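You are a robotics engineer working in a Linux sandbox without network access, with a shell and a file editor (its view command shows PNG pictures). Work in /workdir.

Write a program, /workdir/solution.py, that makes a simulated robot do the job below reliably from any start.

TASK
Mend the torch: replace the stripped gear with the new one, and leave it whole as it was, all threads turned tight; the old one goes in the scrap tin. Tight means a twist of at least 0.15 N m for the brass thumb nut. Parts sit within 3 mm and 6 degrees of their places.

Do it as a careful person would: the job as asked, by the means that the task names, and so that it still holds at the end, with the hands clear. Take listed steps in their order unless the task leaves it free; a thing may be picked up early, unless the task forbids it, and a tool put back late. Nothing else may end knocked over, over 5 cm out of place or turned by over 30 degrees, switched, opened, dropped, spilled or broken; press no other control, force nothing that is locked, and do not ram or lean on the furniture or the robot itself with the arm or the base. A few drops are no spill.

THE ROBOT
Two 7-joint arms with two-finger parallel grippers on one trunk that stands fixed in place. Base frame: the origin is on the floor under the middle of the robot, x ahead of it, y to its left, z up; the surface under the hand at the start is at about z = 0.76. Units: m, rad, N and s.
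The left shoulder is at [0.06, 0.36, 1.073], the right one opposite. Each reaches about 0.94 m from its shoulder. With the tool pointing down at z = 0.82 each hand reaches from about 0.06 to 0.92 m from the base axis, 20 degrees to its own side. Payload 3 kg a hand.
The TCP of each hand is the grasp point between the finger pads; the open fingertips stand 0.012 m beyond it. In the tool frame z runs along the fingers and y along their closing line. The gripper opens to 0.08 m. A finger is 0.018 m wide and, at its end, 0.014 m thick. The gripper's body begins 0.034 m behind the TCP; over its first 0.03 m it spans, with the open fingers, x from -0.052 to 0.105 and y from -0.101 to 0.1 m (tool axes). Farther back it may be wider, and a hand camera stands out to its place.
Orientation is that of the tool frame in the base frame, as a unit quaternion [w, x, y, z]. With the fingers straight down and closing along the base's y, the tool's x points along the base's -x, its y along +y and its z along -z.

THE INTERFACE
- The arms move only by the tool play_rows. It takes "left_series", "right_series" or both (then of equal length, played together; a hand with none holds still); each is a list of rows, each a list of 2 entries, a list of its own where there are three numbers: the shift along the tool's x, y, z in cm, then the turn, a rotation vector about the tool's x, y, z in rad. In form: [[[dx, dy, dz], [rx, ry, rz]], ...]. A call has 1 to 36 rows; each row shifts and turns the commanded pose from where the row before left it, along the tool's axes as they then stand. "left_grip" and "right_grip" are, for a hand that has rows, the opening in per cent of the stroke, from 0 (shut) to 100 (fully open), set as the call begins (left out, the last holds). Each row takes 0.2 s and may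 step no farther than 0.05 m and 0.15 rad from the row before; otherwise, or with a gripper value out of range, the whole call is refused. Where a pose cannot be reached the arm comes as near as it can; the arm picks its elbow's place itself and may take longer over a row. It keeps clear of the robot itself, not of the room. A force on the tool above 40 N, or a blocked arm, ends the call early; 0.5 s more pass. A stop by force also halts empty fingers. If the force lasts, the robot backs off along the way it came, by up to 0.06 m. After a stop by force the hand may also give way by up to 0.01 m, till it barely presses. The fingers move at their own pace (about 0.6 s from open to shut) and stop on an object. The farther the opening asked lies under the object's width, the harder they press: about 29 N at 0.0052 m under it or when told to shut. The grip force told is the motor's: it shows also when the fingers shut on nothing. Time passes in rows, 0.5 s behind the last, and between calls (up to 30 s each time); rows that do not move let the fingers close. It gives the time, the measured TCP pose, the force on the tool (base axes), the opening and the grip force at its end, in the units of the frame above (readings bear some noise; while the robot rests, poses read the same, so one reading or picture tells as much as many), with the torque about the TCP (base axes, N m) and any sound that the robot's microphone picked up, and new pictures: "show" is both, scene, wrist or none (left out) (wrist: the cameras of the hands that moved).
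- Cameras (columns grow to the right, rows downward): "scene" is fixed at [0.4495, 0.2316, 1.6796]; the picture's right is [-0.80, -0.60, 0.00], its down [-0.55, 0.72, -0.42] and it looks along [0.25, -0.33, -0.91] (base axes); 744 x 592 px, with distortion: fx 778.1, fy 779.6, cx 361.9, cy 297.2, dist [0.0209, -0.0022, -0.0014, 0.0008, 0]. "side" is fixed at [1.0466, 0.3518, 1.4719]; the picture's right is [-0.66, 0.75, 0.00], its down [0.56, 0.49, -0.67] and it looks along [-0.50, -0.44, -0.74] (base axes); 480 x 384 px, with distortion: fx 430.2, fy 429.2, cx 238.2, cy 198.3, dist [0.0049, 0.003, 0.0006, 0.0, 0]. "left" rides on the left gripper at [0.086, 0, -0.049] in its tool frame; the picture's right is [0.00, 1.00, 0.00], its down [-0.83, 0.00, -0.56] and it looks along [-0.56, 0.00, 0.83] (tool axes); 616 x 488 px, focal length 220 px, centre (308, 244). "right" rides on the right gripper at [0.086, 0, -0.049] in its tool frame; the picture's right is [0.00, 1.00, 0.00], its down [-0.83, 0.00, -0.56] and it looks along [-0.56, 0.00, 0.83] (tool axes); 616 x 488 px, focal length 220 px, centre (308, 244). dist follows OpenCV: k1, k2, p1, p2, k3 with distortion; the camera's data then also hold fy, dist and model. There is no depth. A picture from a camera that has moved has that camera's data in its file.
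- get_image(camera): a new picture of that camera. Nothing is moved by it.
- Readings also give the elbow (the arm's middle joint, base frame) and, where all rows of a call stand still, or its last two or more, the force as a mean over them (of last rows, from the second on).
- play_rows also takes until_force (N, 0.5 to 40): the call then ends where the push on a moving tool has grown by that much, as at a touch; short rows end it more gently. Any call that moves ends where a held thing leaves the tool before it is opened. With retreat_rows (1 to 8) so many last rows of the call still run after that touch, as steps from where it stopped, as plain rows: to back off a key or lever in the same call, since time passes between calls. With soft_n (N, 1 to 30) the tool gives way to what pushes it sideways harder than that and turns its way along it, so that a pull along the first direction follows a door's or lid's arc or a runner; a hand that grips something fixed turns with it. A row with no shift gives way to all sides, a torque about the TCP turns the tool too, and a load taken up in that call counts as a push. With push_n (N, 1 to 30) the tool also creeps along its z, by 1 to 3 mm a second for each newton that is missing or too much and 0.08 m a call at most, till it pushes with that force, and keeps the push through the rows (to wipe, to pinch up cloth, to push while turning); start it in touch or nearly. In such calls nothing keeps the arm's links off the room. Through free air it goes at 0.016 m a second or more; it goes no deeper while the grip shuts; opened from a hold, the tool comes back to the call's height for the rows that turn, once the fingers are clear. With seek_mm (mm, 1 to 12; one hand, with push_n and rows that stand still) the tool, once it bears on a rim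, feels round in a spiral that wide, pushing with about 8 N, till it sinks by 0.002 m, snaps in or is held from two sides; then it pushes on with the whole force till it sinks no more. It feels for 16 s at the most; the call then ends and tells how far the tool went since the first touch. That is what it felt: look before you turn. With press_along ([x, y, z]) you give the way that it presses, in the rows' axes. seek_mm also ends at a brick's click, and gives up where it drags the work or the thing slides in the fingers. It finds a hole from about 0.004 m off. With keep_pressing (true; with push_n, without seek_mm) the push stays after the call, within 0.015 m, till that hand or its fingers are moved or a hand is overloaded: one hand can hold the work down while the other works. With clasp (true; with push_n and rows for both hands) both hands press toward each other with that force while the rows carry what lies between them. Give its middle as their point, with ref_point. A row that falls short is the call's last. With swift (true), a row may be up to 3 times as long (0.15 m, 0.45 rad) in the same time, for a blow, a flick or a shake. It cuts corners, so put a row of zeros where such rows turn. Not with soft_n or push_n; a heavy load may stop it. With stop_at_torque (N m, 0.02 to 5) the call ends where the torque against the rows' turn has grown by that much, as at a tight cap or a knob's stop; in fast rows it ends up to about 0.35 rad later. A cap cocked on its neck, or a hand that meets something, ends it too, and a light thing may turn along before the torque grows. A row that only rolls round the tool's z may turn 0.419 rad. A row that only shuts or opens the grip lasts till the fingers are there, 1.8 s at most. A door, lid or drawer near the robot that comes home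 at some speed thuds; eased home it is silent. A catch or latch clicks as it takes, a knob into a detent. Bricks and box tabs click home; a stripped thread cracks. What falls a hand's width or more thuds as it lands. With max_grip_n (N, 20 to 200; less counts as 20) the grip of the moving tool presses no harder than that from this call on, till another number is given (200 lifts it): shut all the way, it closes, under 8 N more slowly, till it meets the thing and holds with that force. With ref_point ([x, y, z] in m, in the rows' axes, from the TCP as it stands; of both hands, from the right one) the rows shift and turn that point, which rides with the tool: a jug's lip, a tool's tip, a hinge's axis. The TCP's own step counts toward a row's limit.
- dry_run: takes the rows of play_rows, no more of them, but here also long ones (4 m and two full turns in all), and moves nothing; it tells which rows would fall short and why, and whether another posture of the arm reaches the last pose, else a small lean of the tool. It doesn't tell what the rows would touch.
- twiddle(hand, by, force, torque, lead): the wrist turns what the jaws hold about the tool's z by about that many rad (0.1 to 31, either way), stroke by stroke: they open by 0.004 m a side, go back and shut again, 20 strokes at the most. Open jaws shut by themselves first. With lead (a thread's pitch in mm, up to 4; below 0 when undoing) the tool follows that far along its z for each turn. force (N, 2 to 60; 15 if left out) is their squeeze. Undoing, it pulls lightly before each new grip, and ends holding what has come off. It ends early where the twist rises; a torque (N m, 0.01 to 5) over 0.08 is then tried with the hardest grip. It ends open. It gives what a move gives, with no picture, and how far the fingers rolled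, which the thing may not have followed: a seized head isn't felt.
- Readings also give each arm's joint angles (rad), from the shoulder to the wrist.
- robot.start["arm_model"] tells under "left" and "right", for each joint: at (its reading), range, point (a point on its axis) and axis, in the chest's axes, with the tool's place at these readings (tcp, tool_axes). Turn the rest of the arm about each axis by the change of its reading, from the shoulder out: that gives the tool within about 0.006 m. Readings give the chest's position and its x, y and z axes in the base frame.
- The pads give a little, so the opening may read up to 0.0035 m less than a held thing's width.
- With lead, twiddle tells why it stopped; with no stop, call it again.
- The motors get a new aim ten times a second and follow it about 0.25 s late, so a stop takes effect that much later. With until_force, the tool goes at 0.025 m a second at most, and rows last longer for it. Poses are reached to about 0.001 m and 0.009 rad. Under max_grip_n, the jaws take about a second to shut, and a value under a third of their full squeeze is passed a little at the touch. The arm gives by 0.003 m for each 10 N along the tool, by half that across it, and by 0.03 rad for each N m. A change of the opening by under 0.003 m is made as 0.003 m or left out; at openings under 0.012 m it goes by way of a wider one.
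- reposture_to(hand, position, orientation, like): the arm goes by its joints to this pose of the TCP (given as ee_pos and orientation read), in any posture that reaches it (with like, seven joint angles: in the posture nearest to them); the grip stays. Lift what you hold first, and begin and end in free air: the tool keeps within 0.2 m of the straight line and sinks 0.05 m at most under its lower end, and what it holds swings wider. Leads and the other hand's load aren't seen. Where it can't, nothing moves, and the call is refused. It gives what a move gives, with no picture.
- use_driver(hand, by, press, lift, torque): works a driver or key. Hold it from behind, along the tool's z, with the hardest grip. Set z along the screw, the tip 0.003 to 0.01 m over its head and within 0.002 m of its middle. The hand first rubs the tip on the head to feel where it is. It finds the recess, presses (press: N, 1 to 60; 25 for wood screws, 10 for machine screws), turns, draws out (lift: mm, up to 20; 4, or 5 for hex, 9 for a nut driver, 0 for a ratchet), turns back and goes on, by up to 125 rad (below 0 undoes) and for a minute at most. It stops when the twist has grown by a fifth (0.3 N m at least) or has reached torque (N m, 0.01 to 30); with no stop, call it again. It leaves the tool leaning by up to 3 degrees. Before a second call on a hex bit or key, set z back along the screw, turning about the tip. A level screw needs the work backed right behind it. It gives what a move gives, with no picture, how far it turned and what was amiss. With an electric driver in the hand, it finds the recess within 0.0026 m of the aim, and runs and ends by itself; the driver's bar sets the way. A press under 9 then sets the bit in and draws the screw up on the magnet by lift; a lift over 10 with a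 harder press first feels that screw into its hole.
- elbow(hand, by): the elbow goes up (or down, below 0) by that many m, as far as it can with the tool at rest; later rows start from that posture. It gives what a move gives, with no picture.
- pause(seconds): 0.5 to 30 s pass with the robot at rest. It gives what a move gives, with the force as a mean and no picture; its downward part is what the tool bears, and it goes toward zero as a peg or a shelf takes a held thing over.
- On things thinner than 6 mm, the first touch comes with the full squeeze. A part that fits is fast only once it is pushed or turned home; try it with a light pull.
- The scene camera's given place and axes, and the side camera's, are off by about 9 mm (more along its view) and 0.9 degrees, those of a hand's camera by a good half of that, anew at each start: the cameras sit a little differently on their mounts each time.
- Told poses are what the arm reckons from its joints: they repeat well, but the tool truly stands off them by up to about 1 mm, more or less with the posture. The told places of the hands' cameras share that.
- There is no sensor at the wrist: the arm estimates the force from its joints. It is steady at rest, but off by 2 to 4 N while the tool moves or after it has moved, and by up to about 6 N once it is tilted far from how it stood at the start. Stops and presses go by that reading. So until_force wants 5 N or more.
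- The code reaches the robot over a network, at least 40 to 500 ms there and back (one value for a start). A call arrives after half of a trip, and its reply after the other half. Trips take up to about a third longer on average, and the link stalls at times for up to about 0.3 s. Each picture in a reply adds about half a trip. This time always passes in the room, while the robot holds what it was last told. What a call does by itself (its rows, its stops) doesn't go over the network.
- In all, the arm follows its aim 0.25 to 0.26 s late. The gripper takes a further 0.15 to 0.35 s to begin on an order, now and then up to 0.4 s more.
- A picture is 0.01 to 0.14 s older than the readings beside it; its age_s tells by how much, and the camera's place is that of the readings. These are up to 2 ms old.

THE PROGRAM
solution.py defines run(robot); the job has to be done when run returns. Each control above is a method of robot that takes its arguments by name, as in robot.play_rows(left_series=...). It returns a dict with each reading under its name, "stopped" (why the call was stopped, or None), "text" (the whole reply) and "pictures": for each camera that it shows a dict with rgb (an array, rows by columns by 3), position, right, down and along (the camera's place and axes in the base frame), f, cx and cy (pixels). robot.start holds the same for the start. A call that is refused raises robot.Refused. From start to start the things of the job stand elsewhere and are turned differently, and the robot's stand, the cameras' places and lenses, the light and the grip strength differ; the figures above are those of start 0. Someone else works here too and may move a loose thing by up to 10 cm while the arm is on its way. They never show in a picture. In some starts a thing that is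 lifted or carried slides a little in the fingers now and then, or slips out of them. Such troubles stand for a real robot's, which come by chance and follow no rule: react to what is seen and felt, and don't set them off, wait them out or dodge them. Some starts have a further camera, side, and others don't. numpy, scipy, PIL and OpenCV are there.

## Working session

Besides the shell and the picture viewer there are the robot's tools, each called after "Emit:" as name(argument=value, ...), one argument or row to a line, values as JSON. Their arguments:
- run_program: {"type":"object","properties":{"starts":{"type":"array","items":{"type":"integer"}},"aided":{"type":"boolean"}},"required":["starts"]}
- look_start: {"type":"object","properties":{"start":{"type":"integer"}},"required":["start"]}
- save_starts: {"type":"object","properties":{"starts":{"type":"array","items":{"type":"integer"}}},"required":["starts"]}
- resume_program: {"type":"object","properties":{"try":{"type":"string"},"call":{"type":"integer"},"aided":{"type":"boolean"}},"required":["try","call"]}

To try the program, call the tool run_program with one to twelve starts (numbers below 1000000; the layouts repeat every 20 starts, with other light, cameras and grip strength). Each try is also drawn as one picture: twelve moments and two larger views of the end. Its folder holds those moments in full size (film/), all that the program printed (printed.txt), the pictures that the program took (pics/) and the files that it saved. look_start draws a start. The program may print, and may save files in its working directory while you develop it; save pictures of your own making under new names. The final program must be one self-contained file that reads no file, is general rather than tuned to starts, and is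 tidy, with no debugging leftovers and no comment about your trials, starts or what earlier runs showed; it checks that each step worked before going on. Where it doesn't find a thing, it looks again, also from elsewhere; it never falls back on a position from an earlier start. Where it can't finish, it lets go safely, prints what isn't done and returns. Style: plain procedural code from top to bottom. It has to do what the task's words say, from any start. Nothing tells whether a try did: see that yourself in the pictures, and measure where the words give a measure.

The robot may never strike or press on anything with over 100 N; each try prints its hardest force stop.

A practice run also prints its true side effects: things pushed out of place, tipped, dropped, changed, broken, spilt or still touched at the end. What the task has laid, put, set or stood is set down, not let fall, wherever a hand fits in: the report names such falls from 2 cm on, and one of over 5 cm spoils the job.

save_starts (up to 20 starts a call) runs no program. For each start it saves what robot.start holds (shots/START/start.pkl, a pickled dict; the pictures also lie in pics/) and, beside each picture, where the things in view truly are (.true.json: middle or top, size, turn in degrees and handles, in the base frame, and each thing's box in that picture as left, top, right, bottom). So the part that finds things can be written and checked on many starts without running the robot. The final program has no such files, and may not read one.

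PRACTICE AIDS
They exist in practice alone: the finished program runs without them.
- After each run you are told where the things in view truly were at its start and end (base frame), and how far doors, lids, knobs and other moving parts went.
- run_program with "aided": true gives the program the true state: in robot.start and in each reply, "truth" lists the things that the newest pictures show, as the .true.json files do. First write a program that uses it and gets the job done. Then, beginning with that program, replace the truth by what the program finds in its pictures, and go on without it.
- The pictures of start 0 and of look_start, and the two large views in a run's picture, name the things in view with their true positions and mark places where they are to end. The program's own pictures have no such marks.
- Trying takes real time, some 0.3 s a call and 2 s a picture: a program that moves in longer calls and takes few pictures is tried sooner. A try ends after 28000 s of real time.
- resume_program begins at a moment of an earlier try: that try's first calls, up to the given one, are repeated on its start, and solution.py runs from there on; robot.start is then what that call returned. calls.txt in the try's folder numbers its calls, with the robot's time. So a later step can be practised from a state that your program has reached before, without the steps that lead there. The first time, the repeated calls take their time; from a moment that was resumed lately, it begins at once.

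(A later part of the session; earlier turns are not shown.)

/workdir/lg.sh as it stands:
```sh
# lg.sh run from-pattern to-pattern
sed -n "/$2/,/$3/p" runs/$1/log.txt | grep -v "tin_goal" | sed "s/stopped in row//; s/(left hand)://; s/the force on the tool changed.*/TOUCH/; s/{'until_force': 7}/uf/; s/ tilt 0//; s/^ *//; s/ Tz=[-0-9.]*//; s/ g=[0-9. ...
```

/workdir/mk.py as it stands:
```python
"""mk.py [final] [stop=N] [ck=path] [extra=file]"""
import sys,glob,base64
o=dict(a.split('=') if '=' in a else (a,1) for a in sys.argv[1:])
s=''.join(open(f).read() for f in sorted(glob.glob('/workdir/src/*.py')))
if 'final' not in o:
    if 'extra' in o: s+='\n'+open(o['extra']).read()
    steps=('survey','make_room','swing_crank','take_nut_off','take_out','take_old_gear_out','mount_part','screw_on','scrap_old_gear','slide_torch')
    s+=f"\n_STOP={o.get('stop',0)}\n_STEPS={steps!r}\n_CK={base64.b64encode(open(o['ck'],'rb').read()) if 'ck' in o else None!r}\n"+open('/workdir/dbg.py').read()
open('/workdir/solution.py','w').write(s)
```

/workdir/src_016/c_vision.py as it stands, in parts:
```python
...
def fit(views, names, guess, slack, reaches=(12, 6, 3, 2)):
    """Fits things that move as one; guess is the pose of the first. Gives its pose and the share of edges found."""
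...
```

Emit:
resume_program(
  try="016_start35",
  call=232,
  aided=true,
)

```text
start 35: the program ran to its end; ended at 534 s after 38 calls; force stops 0; side effects: none; picture: runs/017_start35/film.png
truly, at the start (base frame, m): torch body middle [0.791, 0.158, 0.792], turned -95.0 degrees; new gear middle [0.704, 0.106, 0.769], turned 151.0 degrees; torch cover middle [0.789, 0.131, 0.798], turned -95.0 degrees; brass thumb nut middle [0.794, 0.191, 0.818], turned -95.0 degrees; brass thumb nut middle [0.782, 0.052, 0.818], turned -95.0 degrees; torch crank middle [0.785, 0.089, 0.842], turned -95.0 degrees; scrap top [0.842, -0.078, 0.764], turned 18.0 degrees; scrap tin middle [0.842, -0.078, 0.771], turned 18.0 degrees
truly, at the end (base frame, m): torch body middle [0.774, 0.163, 0.792], turned -88.0 degrees; small white gear middle [0.773, 0.174, 0.781], turned -90.0 degrees; new gear middle [0.679, 0.101, 0.769], turned 157.0 degrees; blue gear bridge middle [0.702, 0.171, 0.767], turned -24.0 degrees; torch cover middle [0.695, 0.399, 0.786], turned -90.0 degrees; brass thumb nut middle [0.769, 0.4, 0.767], turned 173.0 degrees; brass thumb nut middle [0.678, 0.039, 0.767], turned 84.0 degrees; torch crank middle [0.71, 0.373, 0.826], turned 4.0 degrees; stripped gear middle [0.724, -0.04, 0.769], turned -66.0 degrees; scrap top [0.842, -0.078, 0.764], turned 18.0 degrees; scrap tin middle [0.842, -0.078, 0.771], turned 18.0 degrees; leaflet middle [0.94, 0.203, 0.905], turned -92.0 degrees; pepper mill middle [1.07, -0.1, 0.85], turned 90.0 degrees; salt shaker middle [1.09, -0.02, 0.804], turned 90.0 degrees; marmalade jar middle [1.08, 0.1, 0.822], turned -90.0 degrees; sugar bowl lid middle [1.08, -0.3, 0.836], turned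 90.0 degrees
truly, parts that move: dial turns from 0 (shut) to 355 (open) degrees: 0 at the start, 0 to 0 on the way, 0 at the end
```

```bash
cd /workdir; bash lg.sh 017_start35 "> take_old_gear_out" "ck9" 140 | grep -v "^fit@[0-9]* old gear q=0.[0-5]" | sed -n '10,80p'; grep -c "fit@" runs/017_start35/log.txt
```

```text
< grasp True 6s
> lift left old gear
#238 [477] l n=12 (774.4 144.9 853.5 y-87.6) F=[-0.6, 0.1, -0.6] w=0.0115 
look@239 held old gear err [ 0.4 -0.5 0.5] w=0.0115
< lift True 4s
> park old gear (846.0 -79.3 758.9 y17.2) [arr, arr, arr, arr]
> pick old gear
> free_spot left old gear (846.0 -79.3 758.9 y17.2)
< free_spot [0.0100, (722.9 -40.6 760.0 y-90.0)] 0s
> set_down left old gear (722.9 -40.6 760.0 y-90.0)
#240 [480] l n=14 (753.0 70.4 853.5 y-88.8) F=[0.7, 1.5, 0.4] w=0.0007 STOP: 6 the held thing left the tool; the commanded pose is now the m
look@241 held old gear err [-19.5 -13.1 60.3] tilt 14 w=0.0
#242 [482] l n=1 0.024 (752.8 70.4 853.4 y-88.5) F=[0.1, 0.7, 1.1] w=0.0241 
#243 [484] l n=2 (752.8 70.3 884.1 y-88.5) F=[-0.4, 0.3, 0.2] w=0.0241 
#245 [486] l n=4 (682.5 71.3 903.2 y-88.5) F=[0.1, -1.8, 0.4] w=0.0241 
fit@246 old gear q=0.93 (773.6 85.1 777.3 y-88.3) d=[-14.9 10.5 6.5 50.7 253.5 -0.2] err [0.6 2.1 6.3] tilt 14
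< set_down False 8s
> pick old gear
> bring_near old gear (773.6 85.1 777.3 y-88.3)
> free_spot left old gear (773.6 85.1 777.3 y-88.3) 0.7854 0 []
< free_spot [0.0099, (723.0 -0.6 760.0 y-30.0)] 1s
> grasp left old gear 0.7854 0
#247 [492] l n=10 0.024 (772.3 78.5 849.1 y-42.9) F=[-2.1, -1.6, 2.0] w=0.0241 
fit@248 old gear q=0.92 (773.2 85.1 777.3 y-88.3) d=[-0. -0.5 -0. -0.2 0.2 0. ] err [0.2 2.1 6.3] tilt 14
fit@248 old gear q=0.90 (773.2 85.1 777.3 y-88.3) d=[-0. -0.5 -0. -0.2 0.2 -0. ] err [0.2 2.1 6.3] tilt 14
#249 [494] l n=3 (772.6 79.5 828.3 y-42.9) F=[0.2, -1.7, 2.3] w=0.0241 
#250 [496] l n=8 uf (772.1 79.7 798.5 y-42.4) F=[-0.6, -0.5, 3.1] w=0.0241 
#251 [498] l n=1 0 g20 (772.1 79.6 798.5 y-42.4) F=[-0.7, -0.5, 3.0] w=0.0115 
< grasp True 7s
> lift left old gear
#252 [500] l n=5 (771.6 79.7 818.8 y-42.6) F=[-1.1, -0.1, 0.1] w=0.0115 
look@253 held old gear err [0.7 2.1 6.7] tilt 14 w=0.0115
< lift True 3s
> set_down left old gear (723.0 -0.6 760.0 y-30.0)
#254 [505] l n=15 (722.4 -1.5 811.7 y15.1) F=[0.8, 0.0, 1.2] w=0.0115 
look@255 held old gear err [-0.7 0.2 0.7] tilt 1 w=0.0115
#256 [508] l n=8 uf (723.1 -1.1 782.5 y15.6) F=[-0.6, -0.5, 5.9] w=0.0115 
#257 [510] l n=1 0.024 (723.0 -1.1 782.5 y15.6) F=[0.2, -1.2, 1.3] w=0.0234 
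#258 [512] l n=5 (722.7 -0.7 829.2 y15.6) F=[0.2, -1.0, -0.3] w=0.0234 
< set_down True 10s
< bring_near True 22s
> grasp left old gear
#259 [516] l n=17 0.024 (722.0 -1.0 832.5 y-89.8) F=[-0.7, -1.1, 1.2] w=0.0234 
fit@260 old gear q=0.91 (724.4 -1.4 760.0 y-89.7) d=[ 0.4 1.5 -0. 0.1 0. 0. ] err [ 0.4 -0.4 -0. ] 
fit@260 old gear q=0.91 (724.5 -1.4 760.0 y-89.7) d=[ 0.4 1.5 0. 0. 0. -0. ] err [ 0.5 -0.4 0. ] 
#261 [518] l n=3 (724.3 -1.3 811.6 y-89.7) F=[-0.9, -0.2, 1.9] w=0.0234 
#262 [521] l n=8 uf (724.2 -1.5 782.4 y-89.7) F=[-1.2, -1.5, 2.1] w=0.0234 
#263 [522] l n=1 0 g20 (724.3 -1.4 782.6 y-89.7) F=[-1.1, -1.6, 2.1] w=0.0112 
< grasp True 7s
> lift left old gear
#264 [524] l n=5 (724.4 -0.9 802.5 y-89.7) F=[-1.0, -1.0, -0.5] w=0.0112 
look@265 held old gear err [-0.1 -0.9 -0.3] w=0.0112
< lift True 3s
> free_spot left old gear (846.0 -79.3 758.9 y17.2)
< free_spot [0.0100, (722.9 -40.6 760.0 y-90.0)] 0s
> set_down left old gear (722.9 -40.6 760.0 y-90.0)
#266 [527] l n=4 (722.1 -40.6 812.8 y-90.3) F=[-1.4, 0.2, 1.5] w=0.0112 
look@267 held old gear err [ 0.3 -0.1 0. ] w=0.0112
#268 [531] l n=9 uf (723.4 -40.4 782.3 y-89.8) F=[0.2, -0.7, 3.7] w=0.0112 STOP: 9 TOUCH
#269 [532] l n=1 0.024 (723.4 -40.3 782.3 y-89.8) F=[0.2, -0.6, 3.2] w=0.0241 
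#270 [534] l n=5 (723.0 -39.8 832.5 y-89.8) F=[-1.0, -0.6, 0.8] w=0.0241 
< set_down True 8s
< take_old_gear_out False 59s
ck9 take_old_gear_out call 270 t=534 real=611
16
```

```bash
cd /workdir
python3 mk.py; python3 -c "import ast;ast.parse(open('solution.py').read())"
```

```text
(no output)
```

Emit:
run_program(
  starts=[21,31,32,35,36,42,43,44,47,48,49,54],
  aided=true,
)

```text
start 21: the program ran to its end; ended at 1284 s after 661 calls; force stops 0; side effects: none; picture: runs/018_start21/film.png
truly, at the start (base frame, m): torch body middle [0.812, 0.136, 0.792], turned -92.0 degrees; new gear middle [0.822, -0.119, 0.769], turned -92.0 degrees; torch cover middle [0.811, 0.109, 0.798], turned -92.0 degrees; brass thumb nut middle [0.813, 0.169, 0.818], turned -92.0 degrees; brass thumb nut middle [0.808, 0.03, 0.818], turned -92.0 degrees; torch crank middle [0.809, 0.068, 0.842], turned -92.0 degrees; scrap top [0.926, -0.14, 0.764], turned 49.0 degrees
truly, at the end (base frame, m): torch body middle [0.775, 0.146, 0.792], turned -92.0 degrees; new gear middle [0.774, 0.128, 0.781], turned -94.0 degrees; torch cover middle [0.775, 0.119, 0.798], turned -92.0 degrees; brass thumb nut middle [0.776, 0.178, 0.818], turned -135.0 degrees; brass thumb nut middle [0.771, 0.039, 0.818], turned 0.0 degrees; torch crank middle [0.773, 0.077, 0.842], turned -92.0 degrees; stripped gear middle [0.714, 0.089, 0.769], turned -176.0 degrees; scrap top [0.926, -0.14, 0.764], turned 49.0 degrees; leaflet middle [0.991, 0.145, 0.905], turned -90.0 degrees; scrap tin middle [0.926, -0.14, 0.771], turned 49.0 degrees; marmalade jar middle [1.13, 0.05, 0.822], turned -90.0 degrees
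truly, parts that move: dial turns from 0 (shut) to 355 (open) degrees: 0 at the start, 0 to 0 on the way, 0 at the end; table spoon drawer slides from 0 (shut) to 160 (open) mm: 0 at the start, 0 to 0 on the way, 0 at the end
Not done: the old gear is nowhere to be seen

start 31: the program ran to its end; ended at 1160 s after 662 calls; force stops 0; side effects: none; picture: runs/018_start31/film.png
truly, at the start (base frame, m): torch body middle [0.666, 0.153, 0.792], turned -68.0 degrees; new gear middle [0.694, -0.015, 0.769], turned -123.0 degrees; torch cover middle [0.677, 0.128, 0.798], turned -68.0 degrees; brass thumb nut middle [0.654, 0.183, 0.818], turned -68.0 degrees; brass thumb nut middle [0.707, 0.055, 0.818], turned -68.0 degrees; torch crank middle [0.692, 0.09, 0.842], turned -68.0 degrees; scrap top [0.729, -0.18, 0.764], turned -56.0 degrees; scrap tin middle [0.729, -0.18, 0.771], turned -56.0 degrees; dial middle [0.87, 0.42, 0.808], turned to 0.0 degrees (shut 0.0, open 355.0); kitchen timer middle [0.87, 0.42, 0.777], turned -110.0 degrees; leaflet middle [0.841, 0.111, 0.905], turned -91.0 degrees
truly, at the end (base frame, m): torch body middle [0.666, 0.155, 0.792], turned -69.0 degrees; new gear middle [0.672, 0.138, 0.781], turned -133.0 degrees; big black gear middle [0.685, 0.104, 0.808], turned -70.0 degrees; torch cover middle [0.675, 0.129, 0.798], turned -69.0 degrees; brass thumb nut middle [0.654, 0.185, 0.818], turned 49.0 degrees; brass thumb nut middle [0.704, 0.055, 0.818], turned 144.0 degrees; torch crank middle [0.69, 0.09, 0.842], turned -70.0 degrees; stripped gear middle [0.727, -0.178, 0.773], turned 0.0 degrees; scrap top [0.729, -0.18, 0.764], turned -56.0 degrees
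truly, parts that move: dial turns from 0 (shut) to 355 (open) degrees: 0 at the start, 0 to 0 on the way, 0 at the end
Done.

start 32: the program ran to its end; ended at 708 s after 269 calls; force stops 2, the hardest at 318 N; side effects: none; picture: runs/018_start32/film.png
truly, at the start (base frame, m): torch body middle [0.694, 0.121, 0.792], turned -108.0 degrees; new gear middle [0.764, -0.094, 0.769], turned 109.0 degrees; torch cover middle [0.686, 0.096, 0.798], turned -108.0 degrees; brass thumb nut middle [0.704, 0.152, 0.818], turned -108.0 degrees; brass thumb nut middle [0.661, 0.02, 0.818], turned -108.0 degrees; torch crank middle [0.673, 0.056, 0.842], turned -108.0 degrees; scrap top [0.679, -0.135, 0.764], turned 102.0 degrees; scrap tin middle [0.679, -0.135, 0.771], turned 102.0 degrees
truly, at the end (base frame, m): torch body middle [0.676, 0.038, 0.792], turned -23.0 degrees; new gear middle [0.633, -0.067, 0.769], turned -159.0 degrees; big black gear middle [0.725, 0.016, 0.808], turned 72.0 degrees; torch cover middle [0.701, 0.027, 0.798], turned -23.0 degrees; brass thumb nut middle [0.646, 0.05, 0.818], turned -79.0 degrees; brass thumb nut middle [0.617, -0.128, 0.767], turned 83.0 degrees; torch crank middle [0.73, 0.031, 0.842], turned 72.0 degrees; scrap top [0.679, -0.135, 0.764], turned 102.0 degrees
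truly, parts that move: dial turns from 0 (shut) to 355 (open) degrees: 0 at the start, 0 to 0 on the way, 0 at the end
Not done: the head nut lies where no hand can get at it

start 35: the program ran to its end; ended at 1256 s after 661 calls; force stops 0; side effects: none; picture: runs/018_start35/film.png
truly, at the start (base frame, m): torch body middle [0.791, 0.158, 0.792], turned -95.0 degrees; new gear middle [0.704, 0.106, 0.769], turned 151.0 degrees; torch cover middle [0.789, 0.131, 0.798], turned -95.0 degrees; brass thumb nut middle [0.794, 0.191, 0.818], turned -95.0 degrees; brass thumb nut middle [0.782, 0.052, 0.818], turned -95.0 degrees; torch crank middle [0.785, 0.089, 0.842], turned -95.0 degrees; scrap top [0.842, -0.078, 0.764], turned 18.0 degrees; scrap tin middle [0.842, -0.078, 0.771], turned 18.0 degrees
truly, at the end (base frame, m): torch body middle [0.791, 0.16, 0.792], turned -94.0 degrees; new gear middle [0.79, 0.142, 0.781], turned 108.0 degrees; torch cover middle [0.789, 0.132, 0.798], turned -95.0 degrees; brass thumb nut middle [0.793, 0.192, 0.818], turned 135.0 degrees; brass thumb nut middle [0.783, 0.053, 0.818], turned 125.0 degrees; torch crank middle [0.785, 0.091, 0.842], turned -95.0 degrees; stripped gear middle [0.839, -0.08, 0.773], turned -135.0 degrees; scrap top [0.842, -0.078, 0.764], turned 18.0 degrees
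truly, parts that move: dial turns from 0 (shut) to 355 (open) degrees: 0 at the start, 0 to 0 on the way, 0 at the end
Done.

start 36: the program ran to its end; ended at 1515 s after 666 calls; force stops 0; side effects: none; picture: runs/018_start36/film.png
truly, at the start (base frame, m): torch body middle [0.782, 0.15, 0.792], turned -103.0 degrees; new gear middle [0.793, -0.051, 0.769], turned 42.0 degrees; torch cover middle [0.776, 0.124, 0.798], turned -103.0 degrees; brass thumb nut middle [0.789, 0.182, 0.818], turned -103.0 degrees; brass thumb nut middle [0.758, 0.047, 0.818], turned -103.0 degrees; torch crank middle [0.766, 0.083, 0.842], turned -103.0 degrees; scrap top [0.809, -0.158, 0.764], turned -171.0 degrees; scrap tin middle [0.809, -0.158, 0.771], turned -171.0 degrees; leaflet middle [0.947, 0.08, 0.905], turned -89.0 degrees; dial middle [0.97, 0.42, 0.808], turned to 0.0 degrees (shut 0.0, open 355.0)
truly, at the end (base frame, m): torch body middle [0.781, 0.15, 0.792], turned -103.0 degrees; new gear middle [0.777, 0.133, 0.781], turned 1.0 degrees; torch cover middle [0.775, 0.123, 0.798], turned -103.0 degrees; brass thumb nut middle [0.788, 0.182, 0.818], turned -144.0 degrees; brass thumb nut middle [0.757, 0.047, 0.818], turned -7.0 degrees; torch crank middle [0.765, 0.083, 0.842], turned -103.0 degrees; stripped gear middle [0.804, -0.158, 0.773], turned -93.0 degrees; scrap top [0.809, -0.158, 0.764], turned -171.0 degrees
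truly, parts that move: dial turns from 0 (shut) to 355 (open) degrees: 0 at the start, 0 to 0 on the way, 0 at the end
Done.

start 42: the program ran to its end; ended at 1328 s after 610 calls; force stops 0; side effects: none; picture: runs/018_start42/film.png
truly, at the start (base frame, m): torch body middle [0.648, 0.189, 0.792], turned -119.0 degrees; new gear middle [0.723, 0.025, 0.769], turned -107.0 degrees; torch cover middle [0.635, 0.165, 0.798], turned -119.0 degrees; brass thumb nut middle [0.664, 0.218, 0.818], turned -119.0 degrees; brass thumb nut middle [0.597, 0.095, 0.818], turned -119.0 degrees; torch crank middle [0.615, 0.128, 0.842], turned -119.0 degrees; scrap top [0.683, -0.077, 0.764], turned -73.0 degrees; scrap tin middle [0.683, -0.077, 0.771], turned -73.0 degrees; leaflet middle [0.831, 0.187, 0.905], turned -89.0 degrees
truly, at the end (base frame, m): torch body middle [0.647, 0.191, 0.792], turned -123.0 degrees; new gear middle [0.638, 0.176, 0.781], turned 127.0 degrees; torch cover middle [0.632, 0.168, 0.798], turned -123.0 degrees; brass thumb nut middle [0.665, 0.218, 0.818], turned -169.0 degrees; brass thumb nut middle [0.589, 0.102, 0.818], turned 94.0 degrees; torch crank middle [0.61, 0.134, 0.842], turned -123.0 degrees; stripped gear middle [0.675, -0.075, 0.773], turned -17.0 degrees; scrap top [0.688, -0.073, 0.764], turned -73.0 degrees
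truly, parts that move: dial turns from 0 (shut) to 355 (open) degrees: 0 at the start, 0 to 0 on the way, 0 at the end
Done.

start 43: the program ran to its end; ended at 1236 s after 660 calls; force stops 0; side effects: none; picture: runs/018_start43/film.png
truly, at the start (base frame, m): torch body middle [0.641, 0.174, 0.792], turned -102.0 degrees; new gear middle [0.686, 0.003, 0.769], turned -155.0 degrees; torch cover middle [0.635, 0.148, 0.798], turned -102.0 degrees; brass thumb nut middle [0.647, 0.206, 0.818], turned -102.0 degrees; brass thumb nut middle [0.619, 0.07, 0.818], turned -102.0 degrees; torch crank middle [0.627, 0.107, 0.842], turned -102.0 degrees; scrap top [0.684, -0.121, 0.764], turned -79.0 degrees; scrap tin middle [0.684, -0.121, 0.771], turned -79.0 degrees; leaflet middle [0.816, 0.108, 0.905], turned -88.0 degrees; pepper mill middle [0.97, -0.1, 0.85], turned 90.0 degrees; sugar bowl lid middle [0.98, -0.3, 0.836], turned 90.0 degrees
truly, at the end (base frame, m): torch body middle [0.64, 0.176, 0.792], turned -103.0 degrees; new gear middle [0.636, 0.159, 0.781], turned 159.0 degrees; torch cover middle [0.633, 0.149, 0.798], turned -103.0 degrees; brass thumb nut middle [0.647, 0.208, 0.818], turned 89.0 degrees; brass thumb nut middle [0.615, 0.073, 0.818], turned -114.0 degrees; torch crank middle [0.624, 0.109, 0.842], turned -103.0 degrees; stripped gear middle [0.68, -0.118, 0.773], turned 0.0 degrees; scrap top [0.684, -0.121, 0.764], turned -79.0 degrees
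truly, parts that move: dial turns from 0 (shut) to 355 (open) degrees: 0 at the start, 0 to 0 on the way, 0 at the end; table spoon drawer slides from 0 (shut) to 160 (open) mm: 0 at the start, 0 to 0 on the way, 0 at the end
Done.

start 44: the program ran to its end; ended at 1210 s after 664 calls; force stops 0; side effects: none; picture: runs/018_start44/film.png
truly, at the start (base frame, m): torch body middle [0.673, 0.082, 0.792], turned -93.0 degrees; new gear middle [0.669, -0.134, 0.769], turned -86.0 degrees; torch cover middle [0.671, 0.055, 0.798], turned -93.0 degrees; brass thumb nut middle [0.674, 0.114, 0.818], turned -93.0 degrees; brass thumb nut middle [0.667, -0.025, 0.818], turned -93.0 degrees; torch crank middle [0.669, 0.013, 0.842], turned -93.0 degrees; scrap top [0.679, -0.259, 0.764], turned -159.0 degrees; scrap tin middle [0.679, -0.259, 0.771], turned -159.0 degrees; leaflet middle [0.81, 0.053, 0.905], turned -90.0 degrees
truly, at the end (base frame, m): torch body middle [0.672, 0.082, 0.792], turned -93.0 degrees; new gear middle [0.671, 0.064, 0.781], turned 47.0 degrees; torch cover middle [0.67, 0.055, 0.798], turned -93.0 degrees; brass thumb nut middle [0.674, 0.114, 0.818], turned -137.0 degrees; brass thumb nut middle [0.666, -0.025, 0.818], turned 132.0 degrees; torch crank middle [0.668, 0.013, 0.842], turned -93.0 degrees; stripped gear middle [0.673, -0.26, 0.773], turned -45.0 degrees; scrap top [0.679, -0.259, 0.764], turned -159.0 degrees; scrap tin middle [0.679, -0.259, 0.771], turned -159.0 degrees
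truly, parts that move: dial turns from 0 (shut) to 355 (open) degrees: 0 at the start, 0 to 0 on the way, 0 at the end
Done.

start 47: the program ran to its end; ended at 1304 s after 626 calls; force stops 0; side effects: none; picture: runs/018_start47/film.png
truly, at the start (base frame, m): torch body middle [0.66, 0.316, 0.792], turned -107.0 degrees; new gear middle [0.623, -0.073, 0.769], turned 69.0 degrees; torch cover middle [0.652, 0.29, 0.798], turned -107.0 degrees; brass thumb nut middle [0.669, 0.347, 0.818], turned -107.0 degrees; brass thumb nut middle [0.628, 0.214, 0.818], turned -107.0 degrees; torch crank middle [0.639, 0.25, 0.842], turned -107.0 degrees; scrap top [0.636, 0.107, 0.764], turned 85.0 degrees; scrap tin middle [0.636, 0.107, 0.771], turned 85.0 degrees
truly, at the end (base frame, m): torch body middle [0.66, 0.317, 0.792], turned -108.0 degrees; new gear middle [0.655, 0.3, 0.781], turned 6.0 degrees; torch cover middle [0.651, 0.291, 0.798], turned -109.0 degrees; brass thumb nut middle [0.67, 0.348, 0.818], turned -133.0 degrees; brass thumb nut middle [0.627, 0.216, 0.818], turned 95.0 degrees; torch crank middle [0.639, 0.251, 0.842], turned -108.0 degrees; stripped gear middle [0.633, 0.109, 0.773], turned -60.0 degrees; scrap top [0.636, 0.107, 0.764], turned 85.0 degrees
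truly, parts that move: dial turns from 0 (shut) to 355 (open) degrees: 0 at the start, 0 to 0 on the way, 0 at the end
Done.

start 48: the program ran to its end; ended at 1208 s after 630 calls; force stops 0; side effects: none; picture: runs/018_start48/film.png
truly, at the start (base frame, m): torch body middle [0.711, 0.318, 0.792], turned -87.0 degrees; new gear middle [0.671, 0.011, 0.769], turned -133.0 degrees; torch cover middle [0.713, 0.291, 0.798], turned -87.0 degrees; brass thumb nut middle [0.71, 0.35, 0.818], turned -87.0 degrees; brass thumb nut middle [0.717, 0.212, 0.818], turned -87.0 degrees; torch crank middle [0.715, 0.249, 0.842], turned -87.0 degrees; scrap top [0.746, -0.09, 0.764], turned 101.0 degrees; scrap tin middle [0.746, -0.09, 0.771], turned 101.0 degrees; leaflet middle [0.882, 0.19, 0.905], turned -90.0 degrees
truly, at the end (base frame, m): torch body middle [0.702, 0.319, 0.792], turned -88.0 degrees; new gear middle [0.703, 0.302, 0.781], turned 67.0 degrees; torch cover middle [0.703, 0.292, 0.798], turned -88.0 degrees; brass thumb nut middle [0.701, 0.352, 0.818], turned -55.0 degrees; brass thumb nut middle [0.705, 0.213, 0.818], turned -132.0 degrees; torch crank middle [0.704, 0.25, 0.842], turned -88.0 degrees; stripped gear middle [0.742, -0.091, 0.773], turned -45.0 degrees; scrap top [0.746, -0.09, 0.764], turned 101.0 degrees
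truly, parts that move: dial turns from 0 (shut) to 355 (open) degrees: 0 at the start, 0 to 0 on the way, 0 at the end
Done.

start 49: the program ran to its end; ended at 1432 s after 715 calls; force stops 0; side effects: none; picture: runs/018_start49/film.png
truly, at the start (base frame, m): torch body middle [0.771, 0.154, 0.792], turned -96.0 degrees; new gear middle [0.68, 0.056, 0.769], turned 138.0 degrees; torch cover middle [0.768, 0.127, 0.798], turned -96.0 degrees; brass thumb nut middle [0.775, 0.186, 0.818], turned -96.0 degrees; brass thumb nut middle [0.76, 0.048, 0.818], turned -96.0 degrees; torch crank middle [0.764, 0.085, 0.842], turned -96.0 degrees; scrap top [0.792, -0.049, 0.764], turned -104.0 degrees; scrap tin middle [0.792, -0.049, 0.771], turned -104.0 degrees
truly, at the end (base frame, m): torch body middle [0.773, 0.154, 0.792], turned -94.0 degrees; new gear middle [0.772, 0.136, 0.781], turned 109.0 degrees; big black gear middle [0.769, 0.101, 0.808], turned -94.0 degrees; torch cover middle [0.771, 0.127, 0.798], turned -94.0 degrees; brass thumb nut middle [0.775, 0.186, 0.818], turned -146.0 degrees; brass thumb nut middle [0.766, 0.048, 0.818], turned -69.0 degrees; torch crank middle [0.768, 0.085, 0.842], turned -94.0 degrees; stripped gear middle [0.786, -0.051, 0.773], turned -15.0 degrees; scrap top [0.792, -0.049, 0.764], turned -104.0 degrees
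truly, parts that move: dial turns from 0 (shut) to 355 (open) degrees: 0 at the start, 0 to 0 on the way, 0 at the end
Done.

start 54: the program ran to its end; ended at 1283 s after 700 calls; force stops 0; side effects: none; picture: runs/018_start54/film.png
truly, at the start (base frame, m): torch body middle [0.776, 0.265, 0.792], turned -91.0 degrees; new gear middle [0.813, 0.1, 0.769], turned -51.0 degrees; torch cover middle [0.775, 0.238, 0.798], turned -91.0 degrees; brass thumb nut middle [0.776, 0.298, 0.818], turned -91.0 degrees; brass thumb nut middle [0.774, 0.159, 0.818], turned -91.0 degrees; torch crank middle [0.775, 0.196, 0.842], turned -91.0 degrees; scrap top [0.878, -0.039, 0.764], turned 10.0 degrees
truly, at the end (base frame, m): torch body middle [0.777, 0.265, 0.792], turned -91.0 degrees; new gear middle [0.776, 0.248, 0.781], turned 148.0 degrees; torch cover middle [0.776, 0.238, 0.798], turned -91.0 degrees; brass thumb nut middle [0.777, 0.298, 0.818], turned -112.0 degrees; brass thumb nut middle [0.774, 0.159, 0.818], turned -142.0 degrees; torch crank middle [0.775, 0.197, 0.842], turned -91.0 degrees; stripped gear middle [0.873, -0.042, 0.773], turned -17.0 degrees; scrap top [0.878, -0.039, 0.764], turned 10.0 degrees
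truly, parts that move: dial turns from 0 (shut) to 355 (open) degrees: 0 at the start, 0 to 0 on the way, 0 at the end
Done.
```

```bash
cd /workdir; grep -n "STOP\|^ck" runs/018_start32/log.txt | grep -v "force on the tool changed" | cut -c1-260; tail -75 runs/018_start32/log.txt | sed 's/^ *//; s/  */ /g; s/ tilt 0//; s/Tz=[-0-9.]* //' | cut -c1-170 | head -70
```

```text
44:ck1 survey  call 31 t=97 real=164
79:ck2 make_room  call 44 t=141 real=203
132:ck3 swing_crank  call 59 t=172 real=233
245:ck4 take_nut_off tail nut call 137 t=322 real=454
248:ck5 slide_torch  call 137 t=322 real=454
274:      #151 [349] l n=7  {'push_n': 18} (712.4 151.6 836.9 y-168.5) F=[-2.9, 0.8, 5.9] Tz=-0.05 w=0.0 g=29.6 STOP: stopped in row 7 (left hand): the force on the tool passed its limit at 318 N (the readings are from after the stop); the commanded pose is no
501:      #259 [686] l n=11   (648.5 51.8 837.3 y30.1) F=[-0.8, -0.7, 1.9] Tz=-0.13 w=0.0 g=29.6 STOP: stopped in row 11 (left hand): the force on the tool passed its limit at 40 N (the readings are from after the stop); the commanded pose is now the measured 
fit@265 head nut q=0.46 (615.3 58.0 775.1 y37.4) d=[-12.6 3.3 15.1 662. 371.9 1. ] err [-30.7 8. -35.9]
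fit@265 head nut q=0.00 (637.8 31.5 760.0 y30.2) d=[0. 0. 0. 0. 0. 0.] err [ -8.2 -18.5 -51. ]
fit@265 head nut q=0.37 (639.5 79.0 751.2 y30.5) d=[ 5.2 5.6 -8.8 101.5 112.4 -0.2] err [ -6.5 29. -59.8]
fit@265 head nut q=0.32 (633.9 30.7 794.3 y31.4) d=[ -21.1 11.3 34.3 -236.8 -175.2 0.5] err [-12.1 -19.3 -16.7]
fit@265 head nut q=0.16 (636.2 59.3 779.9 y31.3) d=[ -24.9 0.3 19.9 -103.9 -346.8 0.1] err [ -9.8 9.3 -31.1]
fit@265 head nut q=0.29 (631.3 31.7 795.3 y31.3) d=[ -36.6 9.9 35.3 -224.7 -185.5 -0.9] err [-14.7 -18.3 -15.7]
fit@265 head nut q=0.00 (667.8 61.5 760.0 y30.2) d=[0. 0. 0. 0. 0. 0.] err [ 21.8 11.5 -51. ]
fit@265 head nut q=0.28 (624.4 35.3 756.1 y30.4) d=[ -1.1 5. -3.9 -60.6 -114.7 0.8] err [-21.6 -14.7 -54.9]
fit@265 head nut q=0.29 (630.6 85.4 746.4 y30.9) d=[ 9.4 10.6 -13.6 97.4 209.6 2.8] err [-15.4 35.4 -64.6]
fit@265 head nut q=0.27 (636.2 29.1 794.2 y30.8) d=[ -28.6 13.8 34.2 -208.8 -106.7 -0.3] err [ -9.8 -20.9 -16.8]
fit@265 head nut q=0.27 (658.7 64.7 779.7 y31.0) d=[-11.3 -1.3 19.7 133.4 222.3 0.1] err [ 12.7 14.7 -31.3]
fit@265 head nut q=0.28 (613.4 52.2 771.6 y29.9) d=[ -3.5 2.8 11.6 149.9 -55.1 -0. ] err [-32.6 2.2 -39.4]
fit@265 head nut q=0.28 (643.0 19.4 754.0 y28.2) d=[ -5.2 0.6 -6. -327.8 208.8 -0.5] err [ -3. -30.6 -57. ]
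fit@265 head nut q=0.38 (641.7 83.1 753.3 y29.4) d=[ -4.5 4.4 -6.7 223.9 -123. -0.2] err [ -4.3 33.1 -57.7]
fit@265 head nut q=0.14 (673.5 48.8 780.2 y29.8) d=[ -5.1 -0.2 20.2 174.8 -60.9 -0.7] err [ 27.5 -1.2 -30.8]
fit@265 head nut q=0.00 (617.8 41.5 760.0 y30.2) d=[0. 0. 0. 0. 0. 0.] err [-28.2 -8.5 -51. ]
fit@265 head nut q=0.35 (613.9 52.4 771.8 y30.1) d=[ -8. -5.9 11.8 89.6 -34.3 0. ] err [-32.1 2.4 -39.2]
fit@265 head nut q=0.30 (635.3 22.3 754.4 y27.9) d=[ -1.8 1.9 -5.6 -352.7 223.1 0.5] err [-10.7 -27.7 -56.6]
fit@265 head nut q=0.44 (641.7 82.1 750.9 y29.8) d=[ 3.6 -1.4 -9.1 215.5 -72.7 0.6] err [ -4.3 32.1 -60.1]
fit@265 head nut q=0.21 (650.5 22.3 757.3 y30.2) d=[ -5.9 4.4 -2.7 -71.7 -26.9 -0. ] err [ 4.5 -27.7 -53.7]
fit@265 head nut q=0.26 (646.5 87.0 757.3 y30.3) d=[ -7.1 10.4 -2.7 -76.7 -59.7 -0. ] err [ 0.5 37. -53.7]
fit@265 head nut q=0.14 (661.0 40.5 762.2 y30.1) d=[ -15.1 7.6 2.2 7.3 -233.8 0.4] err [ 15. -9.5 -48.8]
fit@265 head nut q=0.70 (646.1 50.4 810.9 y30.2) d=[-33. 6.3 50.9 -12. -8. -0. ] err [ 0.1 0.4 -0.1]
fit@265 head nut q=0.40 (619.3 31.1 751.9 y28.7) d=[ 1. -1.2 -8.1 -250.4 203.6 -0. ] err [-26.7 -18.9 -59.1]
fit@265 head nut q=0.56 (604.4 71.8 774.3 y41.7) d=[ -11.5 6.9 14.3 1020.5 407.1 1.6] err [-41.6 21.8 -36.7]
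fit@265 head nut q=0.30 (633.8 21.9 755.8 y27.6) d=[ 5.3 -2.7 -4.2 -451. 194.7 -0.6] err [-12.2 -28.1 -55.2]
fit@265 head nut q=0.36 (623.7 82.6 754.5 y34.3) d=[ -3. 3. -5.5 251.6 508.3 1.1] err [-22.3 32.6 -56.5]
fit@265 head nut q=0.51 (673.6 1.9 754.1 y25.0) d=[ -4.9 -19.9 -5.9 -549.8 327.1 0.6] err [ 27.6 -48.1 -56.9]
fit@265 head nut q=0.00 (667.8 81.5 760.0 y30.2) d=[0. 0. 0. 0. 0. 0.] err [ 21.8 31.5 -51. ]
fit@265 head nut q=0.18 (644.8 31.2 792.9 y29.9) d=[ -28.7 16.3 32.9 24.4 -299.3 -0.2] err [ -1.2 -18.8 -18.1]
fit@265 head nut q=0.70 (646.8 50.7 810.4 y30.2) d=[-37.4 -2.4 50.4 -23.9 -23.1 0. ] err [ 0.8 0.7 -0.6]
fit@265 head nut q=0.28 (596.9 47.1 770.8 y29.4) d=[ -11.7 1.6 10.8 243. -113.1 -0.3] err [-49.1 -2.9 -40.2]
fit@265 head nut q=0.30 (651.3 15.9 754.6 y28.2) d=[ 5.2 2. -5.4 -307.6 217.8 -0.6] err [ 5.3 -34.1 -56.4]
fit@265 head nut q=0.35 (644.1 89.1 755.1 y29.4) d=[ -4.5 -0.2 -4.9 238.8 -115.8 0.4] err [ -1.9 39.1 -55.9]
fit@265 head nut q=0.11 (692.4 63.7 769.6 y30.1) d=[ 10. 8.2 9.6 -44.4 55.1 -0. ] err [ 46.4 13.7 -41.4]
fit@265 head nut q=0.32 (611.8 46.6 746.3 y30.1) d=[ 6. 2.4 -13.7 56.5 -32.7 0. ] err [-34.2 -3.4 -64.7]
fit@265 head nut q=0.30 (605.4 62.9 751.2 y30.1) d=[ -1.4 2.5 -8.8 18.5 -147.2 0. ] err [-40.6 12.9 -59.8]
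fit@265 head nut q=0.73 (641.7 2.0 766.0 y7.6) d=[ -1.5 -10.2 6. -695.4 867.1 -3.7] err [ -4.3 -48. -45. ]
fit@265 head nut q=0.33 (642.8 89.8 753.9 y30.0) d=[ 3.4 -4. -6.1 296.8 -27. 0.5] err [ -3.2 39.8 -57.1]
fit@265 head nut q=0.32 (659.5 12.3 754.1 y28.1) d=[ 1.9 -0.2 -5.9 -328.3 209.8 -0.7] err [ 13.5 -37.7 -56.9]
fit@265 head nut q=0.30 (646.0 96.7 779.1 y28.9) d=[ -7.7 10.4 19.1 174.5 -220.4 -2.3] err [ -0. 46.7 -31.9]
fit@265 head nut q=0.17 (665.8 38.7 763.7 y29.9) d=[ -20.5 8.6 3.7 34.5 -329.2 1.4] err [ 19.8 -11.3 -47.3]
fit@265 head nut q=0.70 (646.7 50.5 810.4 y30.2) d=[-41.1 11.2 50.4 -29.8 -19.9 0. ] err [ 0.7 0.5 -0.6]
fit@265 head nut q=0.40 (617.1 21.7 757.3 y21.9) d=[ -0.6 0.5 -2.7 -526.3 514.7 2. ] err [-28.9 -28.3 -53.7]
fit@265 head nut q=0.29 (609.4 71.6 774.7 y30.0) d=[-12.3 -4.4 14.7 -76.8 91. -0.2] err [-36.6 21.6 -36.3]
fit@265 head nut q=0.19 (680.9 11.7 760.2 y29.9) d=[ -2.3 -10.1 0.2 60.2 -150.1 -0.1] err [ 34.9 -38.3 -50.8]
fit@265 head nut q=0.13 (669.8 90.7 773.4 y29.5) d=[ -2.4 11.9 13.4 157. -152.9 0. ] err [ 23.8 40.7 -37.6]
fit@265 head nut q=0.41 (606.4 31.2 754.4 y25.5) d=[ -1.5 0.4 -5.6 -402.9 376.3 -2. ] err [-39.6 -18.8 -56.6]
fit@265 head nut q=0.30 (614.6 84.0 749.1 y29.7) d=[ 12.1 7.4 -10.9 145.2 -94.6 -0.5] err [-31.4 34. -61.9]
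fit@265 head nut q=0.07 (628.6 14.6 759.7 y30.2) d=[ 2.2 2.3 -0.3 -26.9 -1.6 -0. ] err [-17.4 -35.4 -51.3]
fit@265 head nut q=0.00 (627.8 91.5 760.0 y30.2) d=[0. 0. 0. 0. 0. 0.] err [-18.2 41.5 -51. ]
fit@265 head nut q=0.34 (670.6 6.7 755.2 y27.9) d=[ -0. -5.6 -4.8 -336.3 236.5 -0.1] err [ 24.6 -43.3 -55.8]
fit@265 head nut q=0.11 (650.2 81.1 790.6 y30.1) d=[ -20.5 -0.1 30.6 37.8 -141.9 1. ] err [ 4.2 31.1 -20.4]
fit@265 head nut q=0.29 (644.2 25.4 792.1 y30.8) d=[ -40.8 16.6 32.1 -262. -80.2 0.1] err [ -1.8 -24.6 -18.9]
fit@265 head nut q=0.15 (692.1 66.2 766.2 y30.4) d=[ 0.9 -6.8 6.2 119.7 61.4 0. ] err [ 46.1 16.2 -44.8]
fit@265 head nut q=0.13 (609.3 20.7 761.9 y30.1) d=[ 0.9 -1.4 1.9 -27.7 108. 0.2] err [-36.7 -29.3 -49.1]
fit@265 head nut q=0.23 (618.0 88.8 750.3 y30.2) d=[ 12.4 1.1 -9.7 -26. -29.2 0.1] err [-28. 38.8 -60.7]
fit@265 head nut q=0.08 (617.8 20.1 758.4 y30.2) d=[ 4.2 7.4 -1.6 -28. -7.7 0. ] err [-28.2 -29.9 -52.6]
fit@265 head nut q=0.18 (618.6 86.6 752.6 y29.9) d=[ -1.9 -4.7 -7.4 -212.9 43.7 -0. ] err [-27.4 36.6 -58.4]
fit@265 head nut q=0.49 (676.5 3.9 752.5 y27.2) d=[ -5. -5.9 -7.5 -407.6 255.2 0.3] err [ 30.5 -46.1 -58.5]
fit@265 head nut q=0.08 (667.0 90.0 776.4 y29.4) d=[ -10.2 4.1 16.4 199. -156.1 2.4] err [ 21. 40. -34.6]
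fit@265 head nut q=0.03 (681.3 18.1 754.1 y30.2) d=[ -7.4 0.3 -5.9 1.7 -39.8 -0. ] err [ 35.3 -31.9 -56.9]
fit@265 head nut q=0.26 (682.7 80.1 776.2 y30.2) d=[-5.2 1.3 16.2 -3.1 -5.2 0. ] err [ 36.7 30.1 -34.8]
fit@265 head nut q=0.07 (593.6 23.8 769.8 y30.3) d=[ -6.1 17.7 9.8 -69.3 -54.4 0. ] err [-52.4 -26.2 -41.2]
fit@265 head nut q=0.20 (618.1 88.0 750.9 y29.9) d=[ 7.1 -8.2 -9.1 -148.1 61.4 -0.4] err [-27.9 38. -60.1]
fit@265 head nut q=0.25 (681.0 8.2 755.0 y30.1) d=[ -7.6 0.6 -5. -134.7 47.6 1.3] err [ 35. -41.8 -56. ]
fit@265 head nut q=0.12 (684.5 89.1 765.9 y30.2) d=[ -4.1 -0.4 5.9 -17.2 -62.6 0. ] err [ 38.5 39.1 -45.1]
< find False 11s
< set_down False 34s
> pick head nut
```

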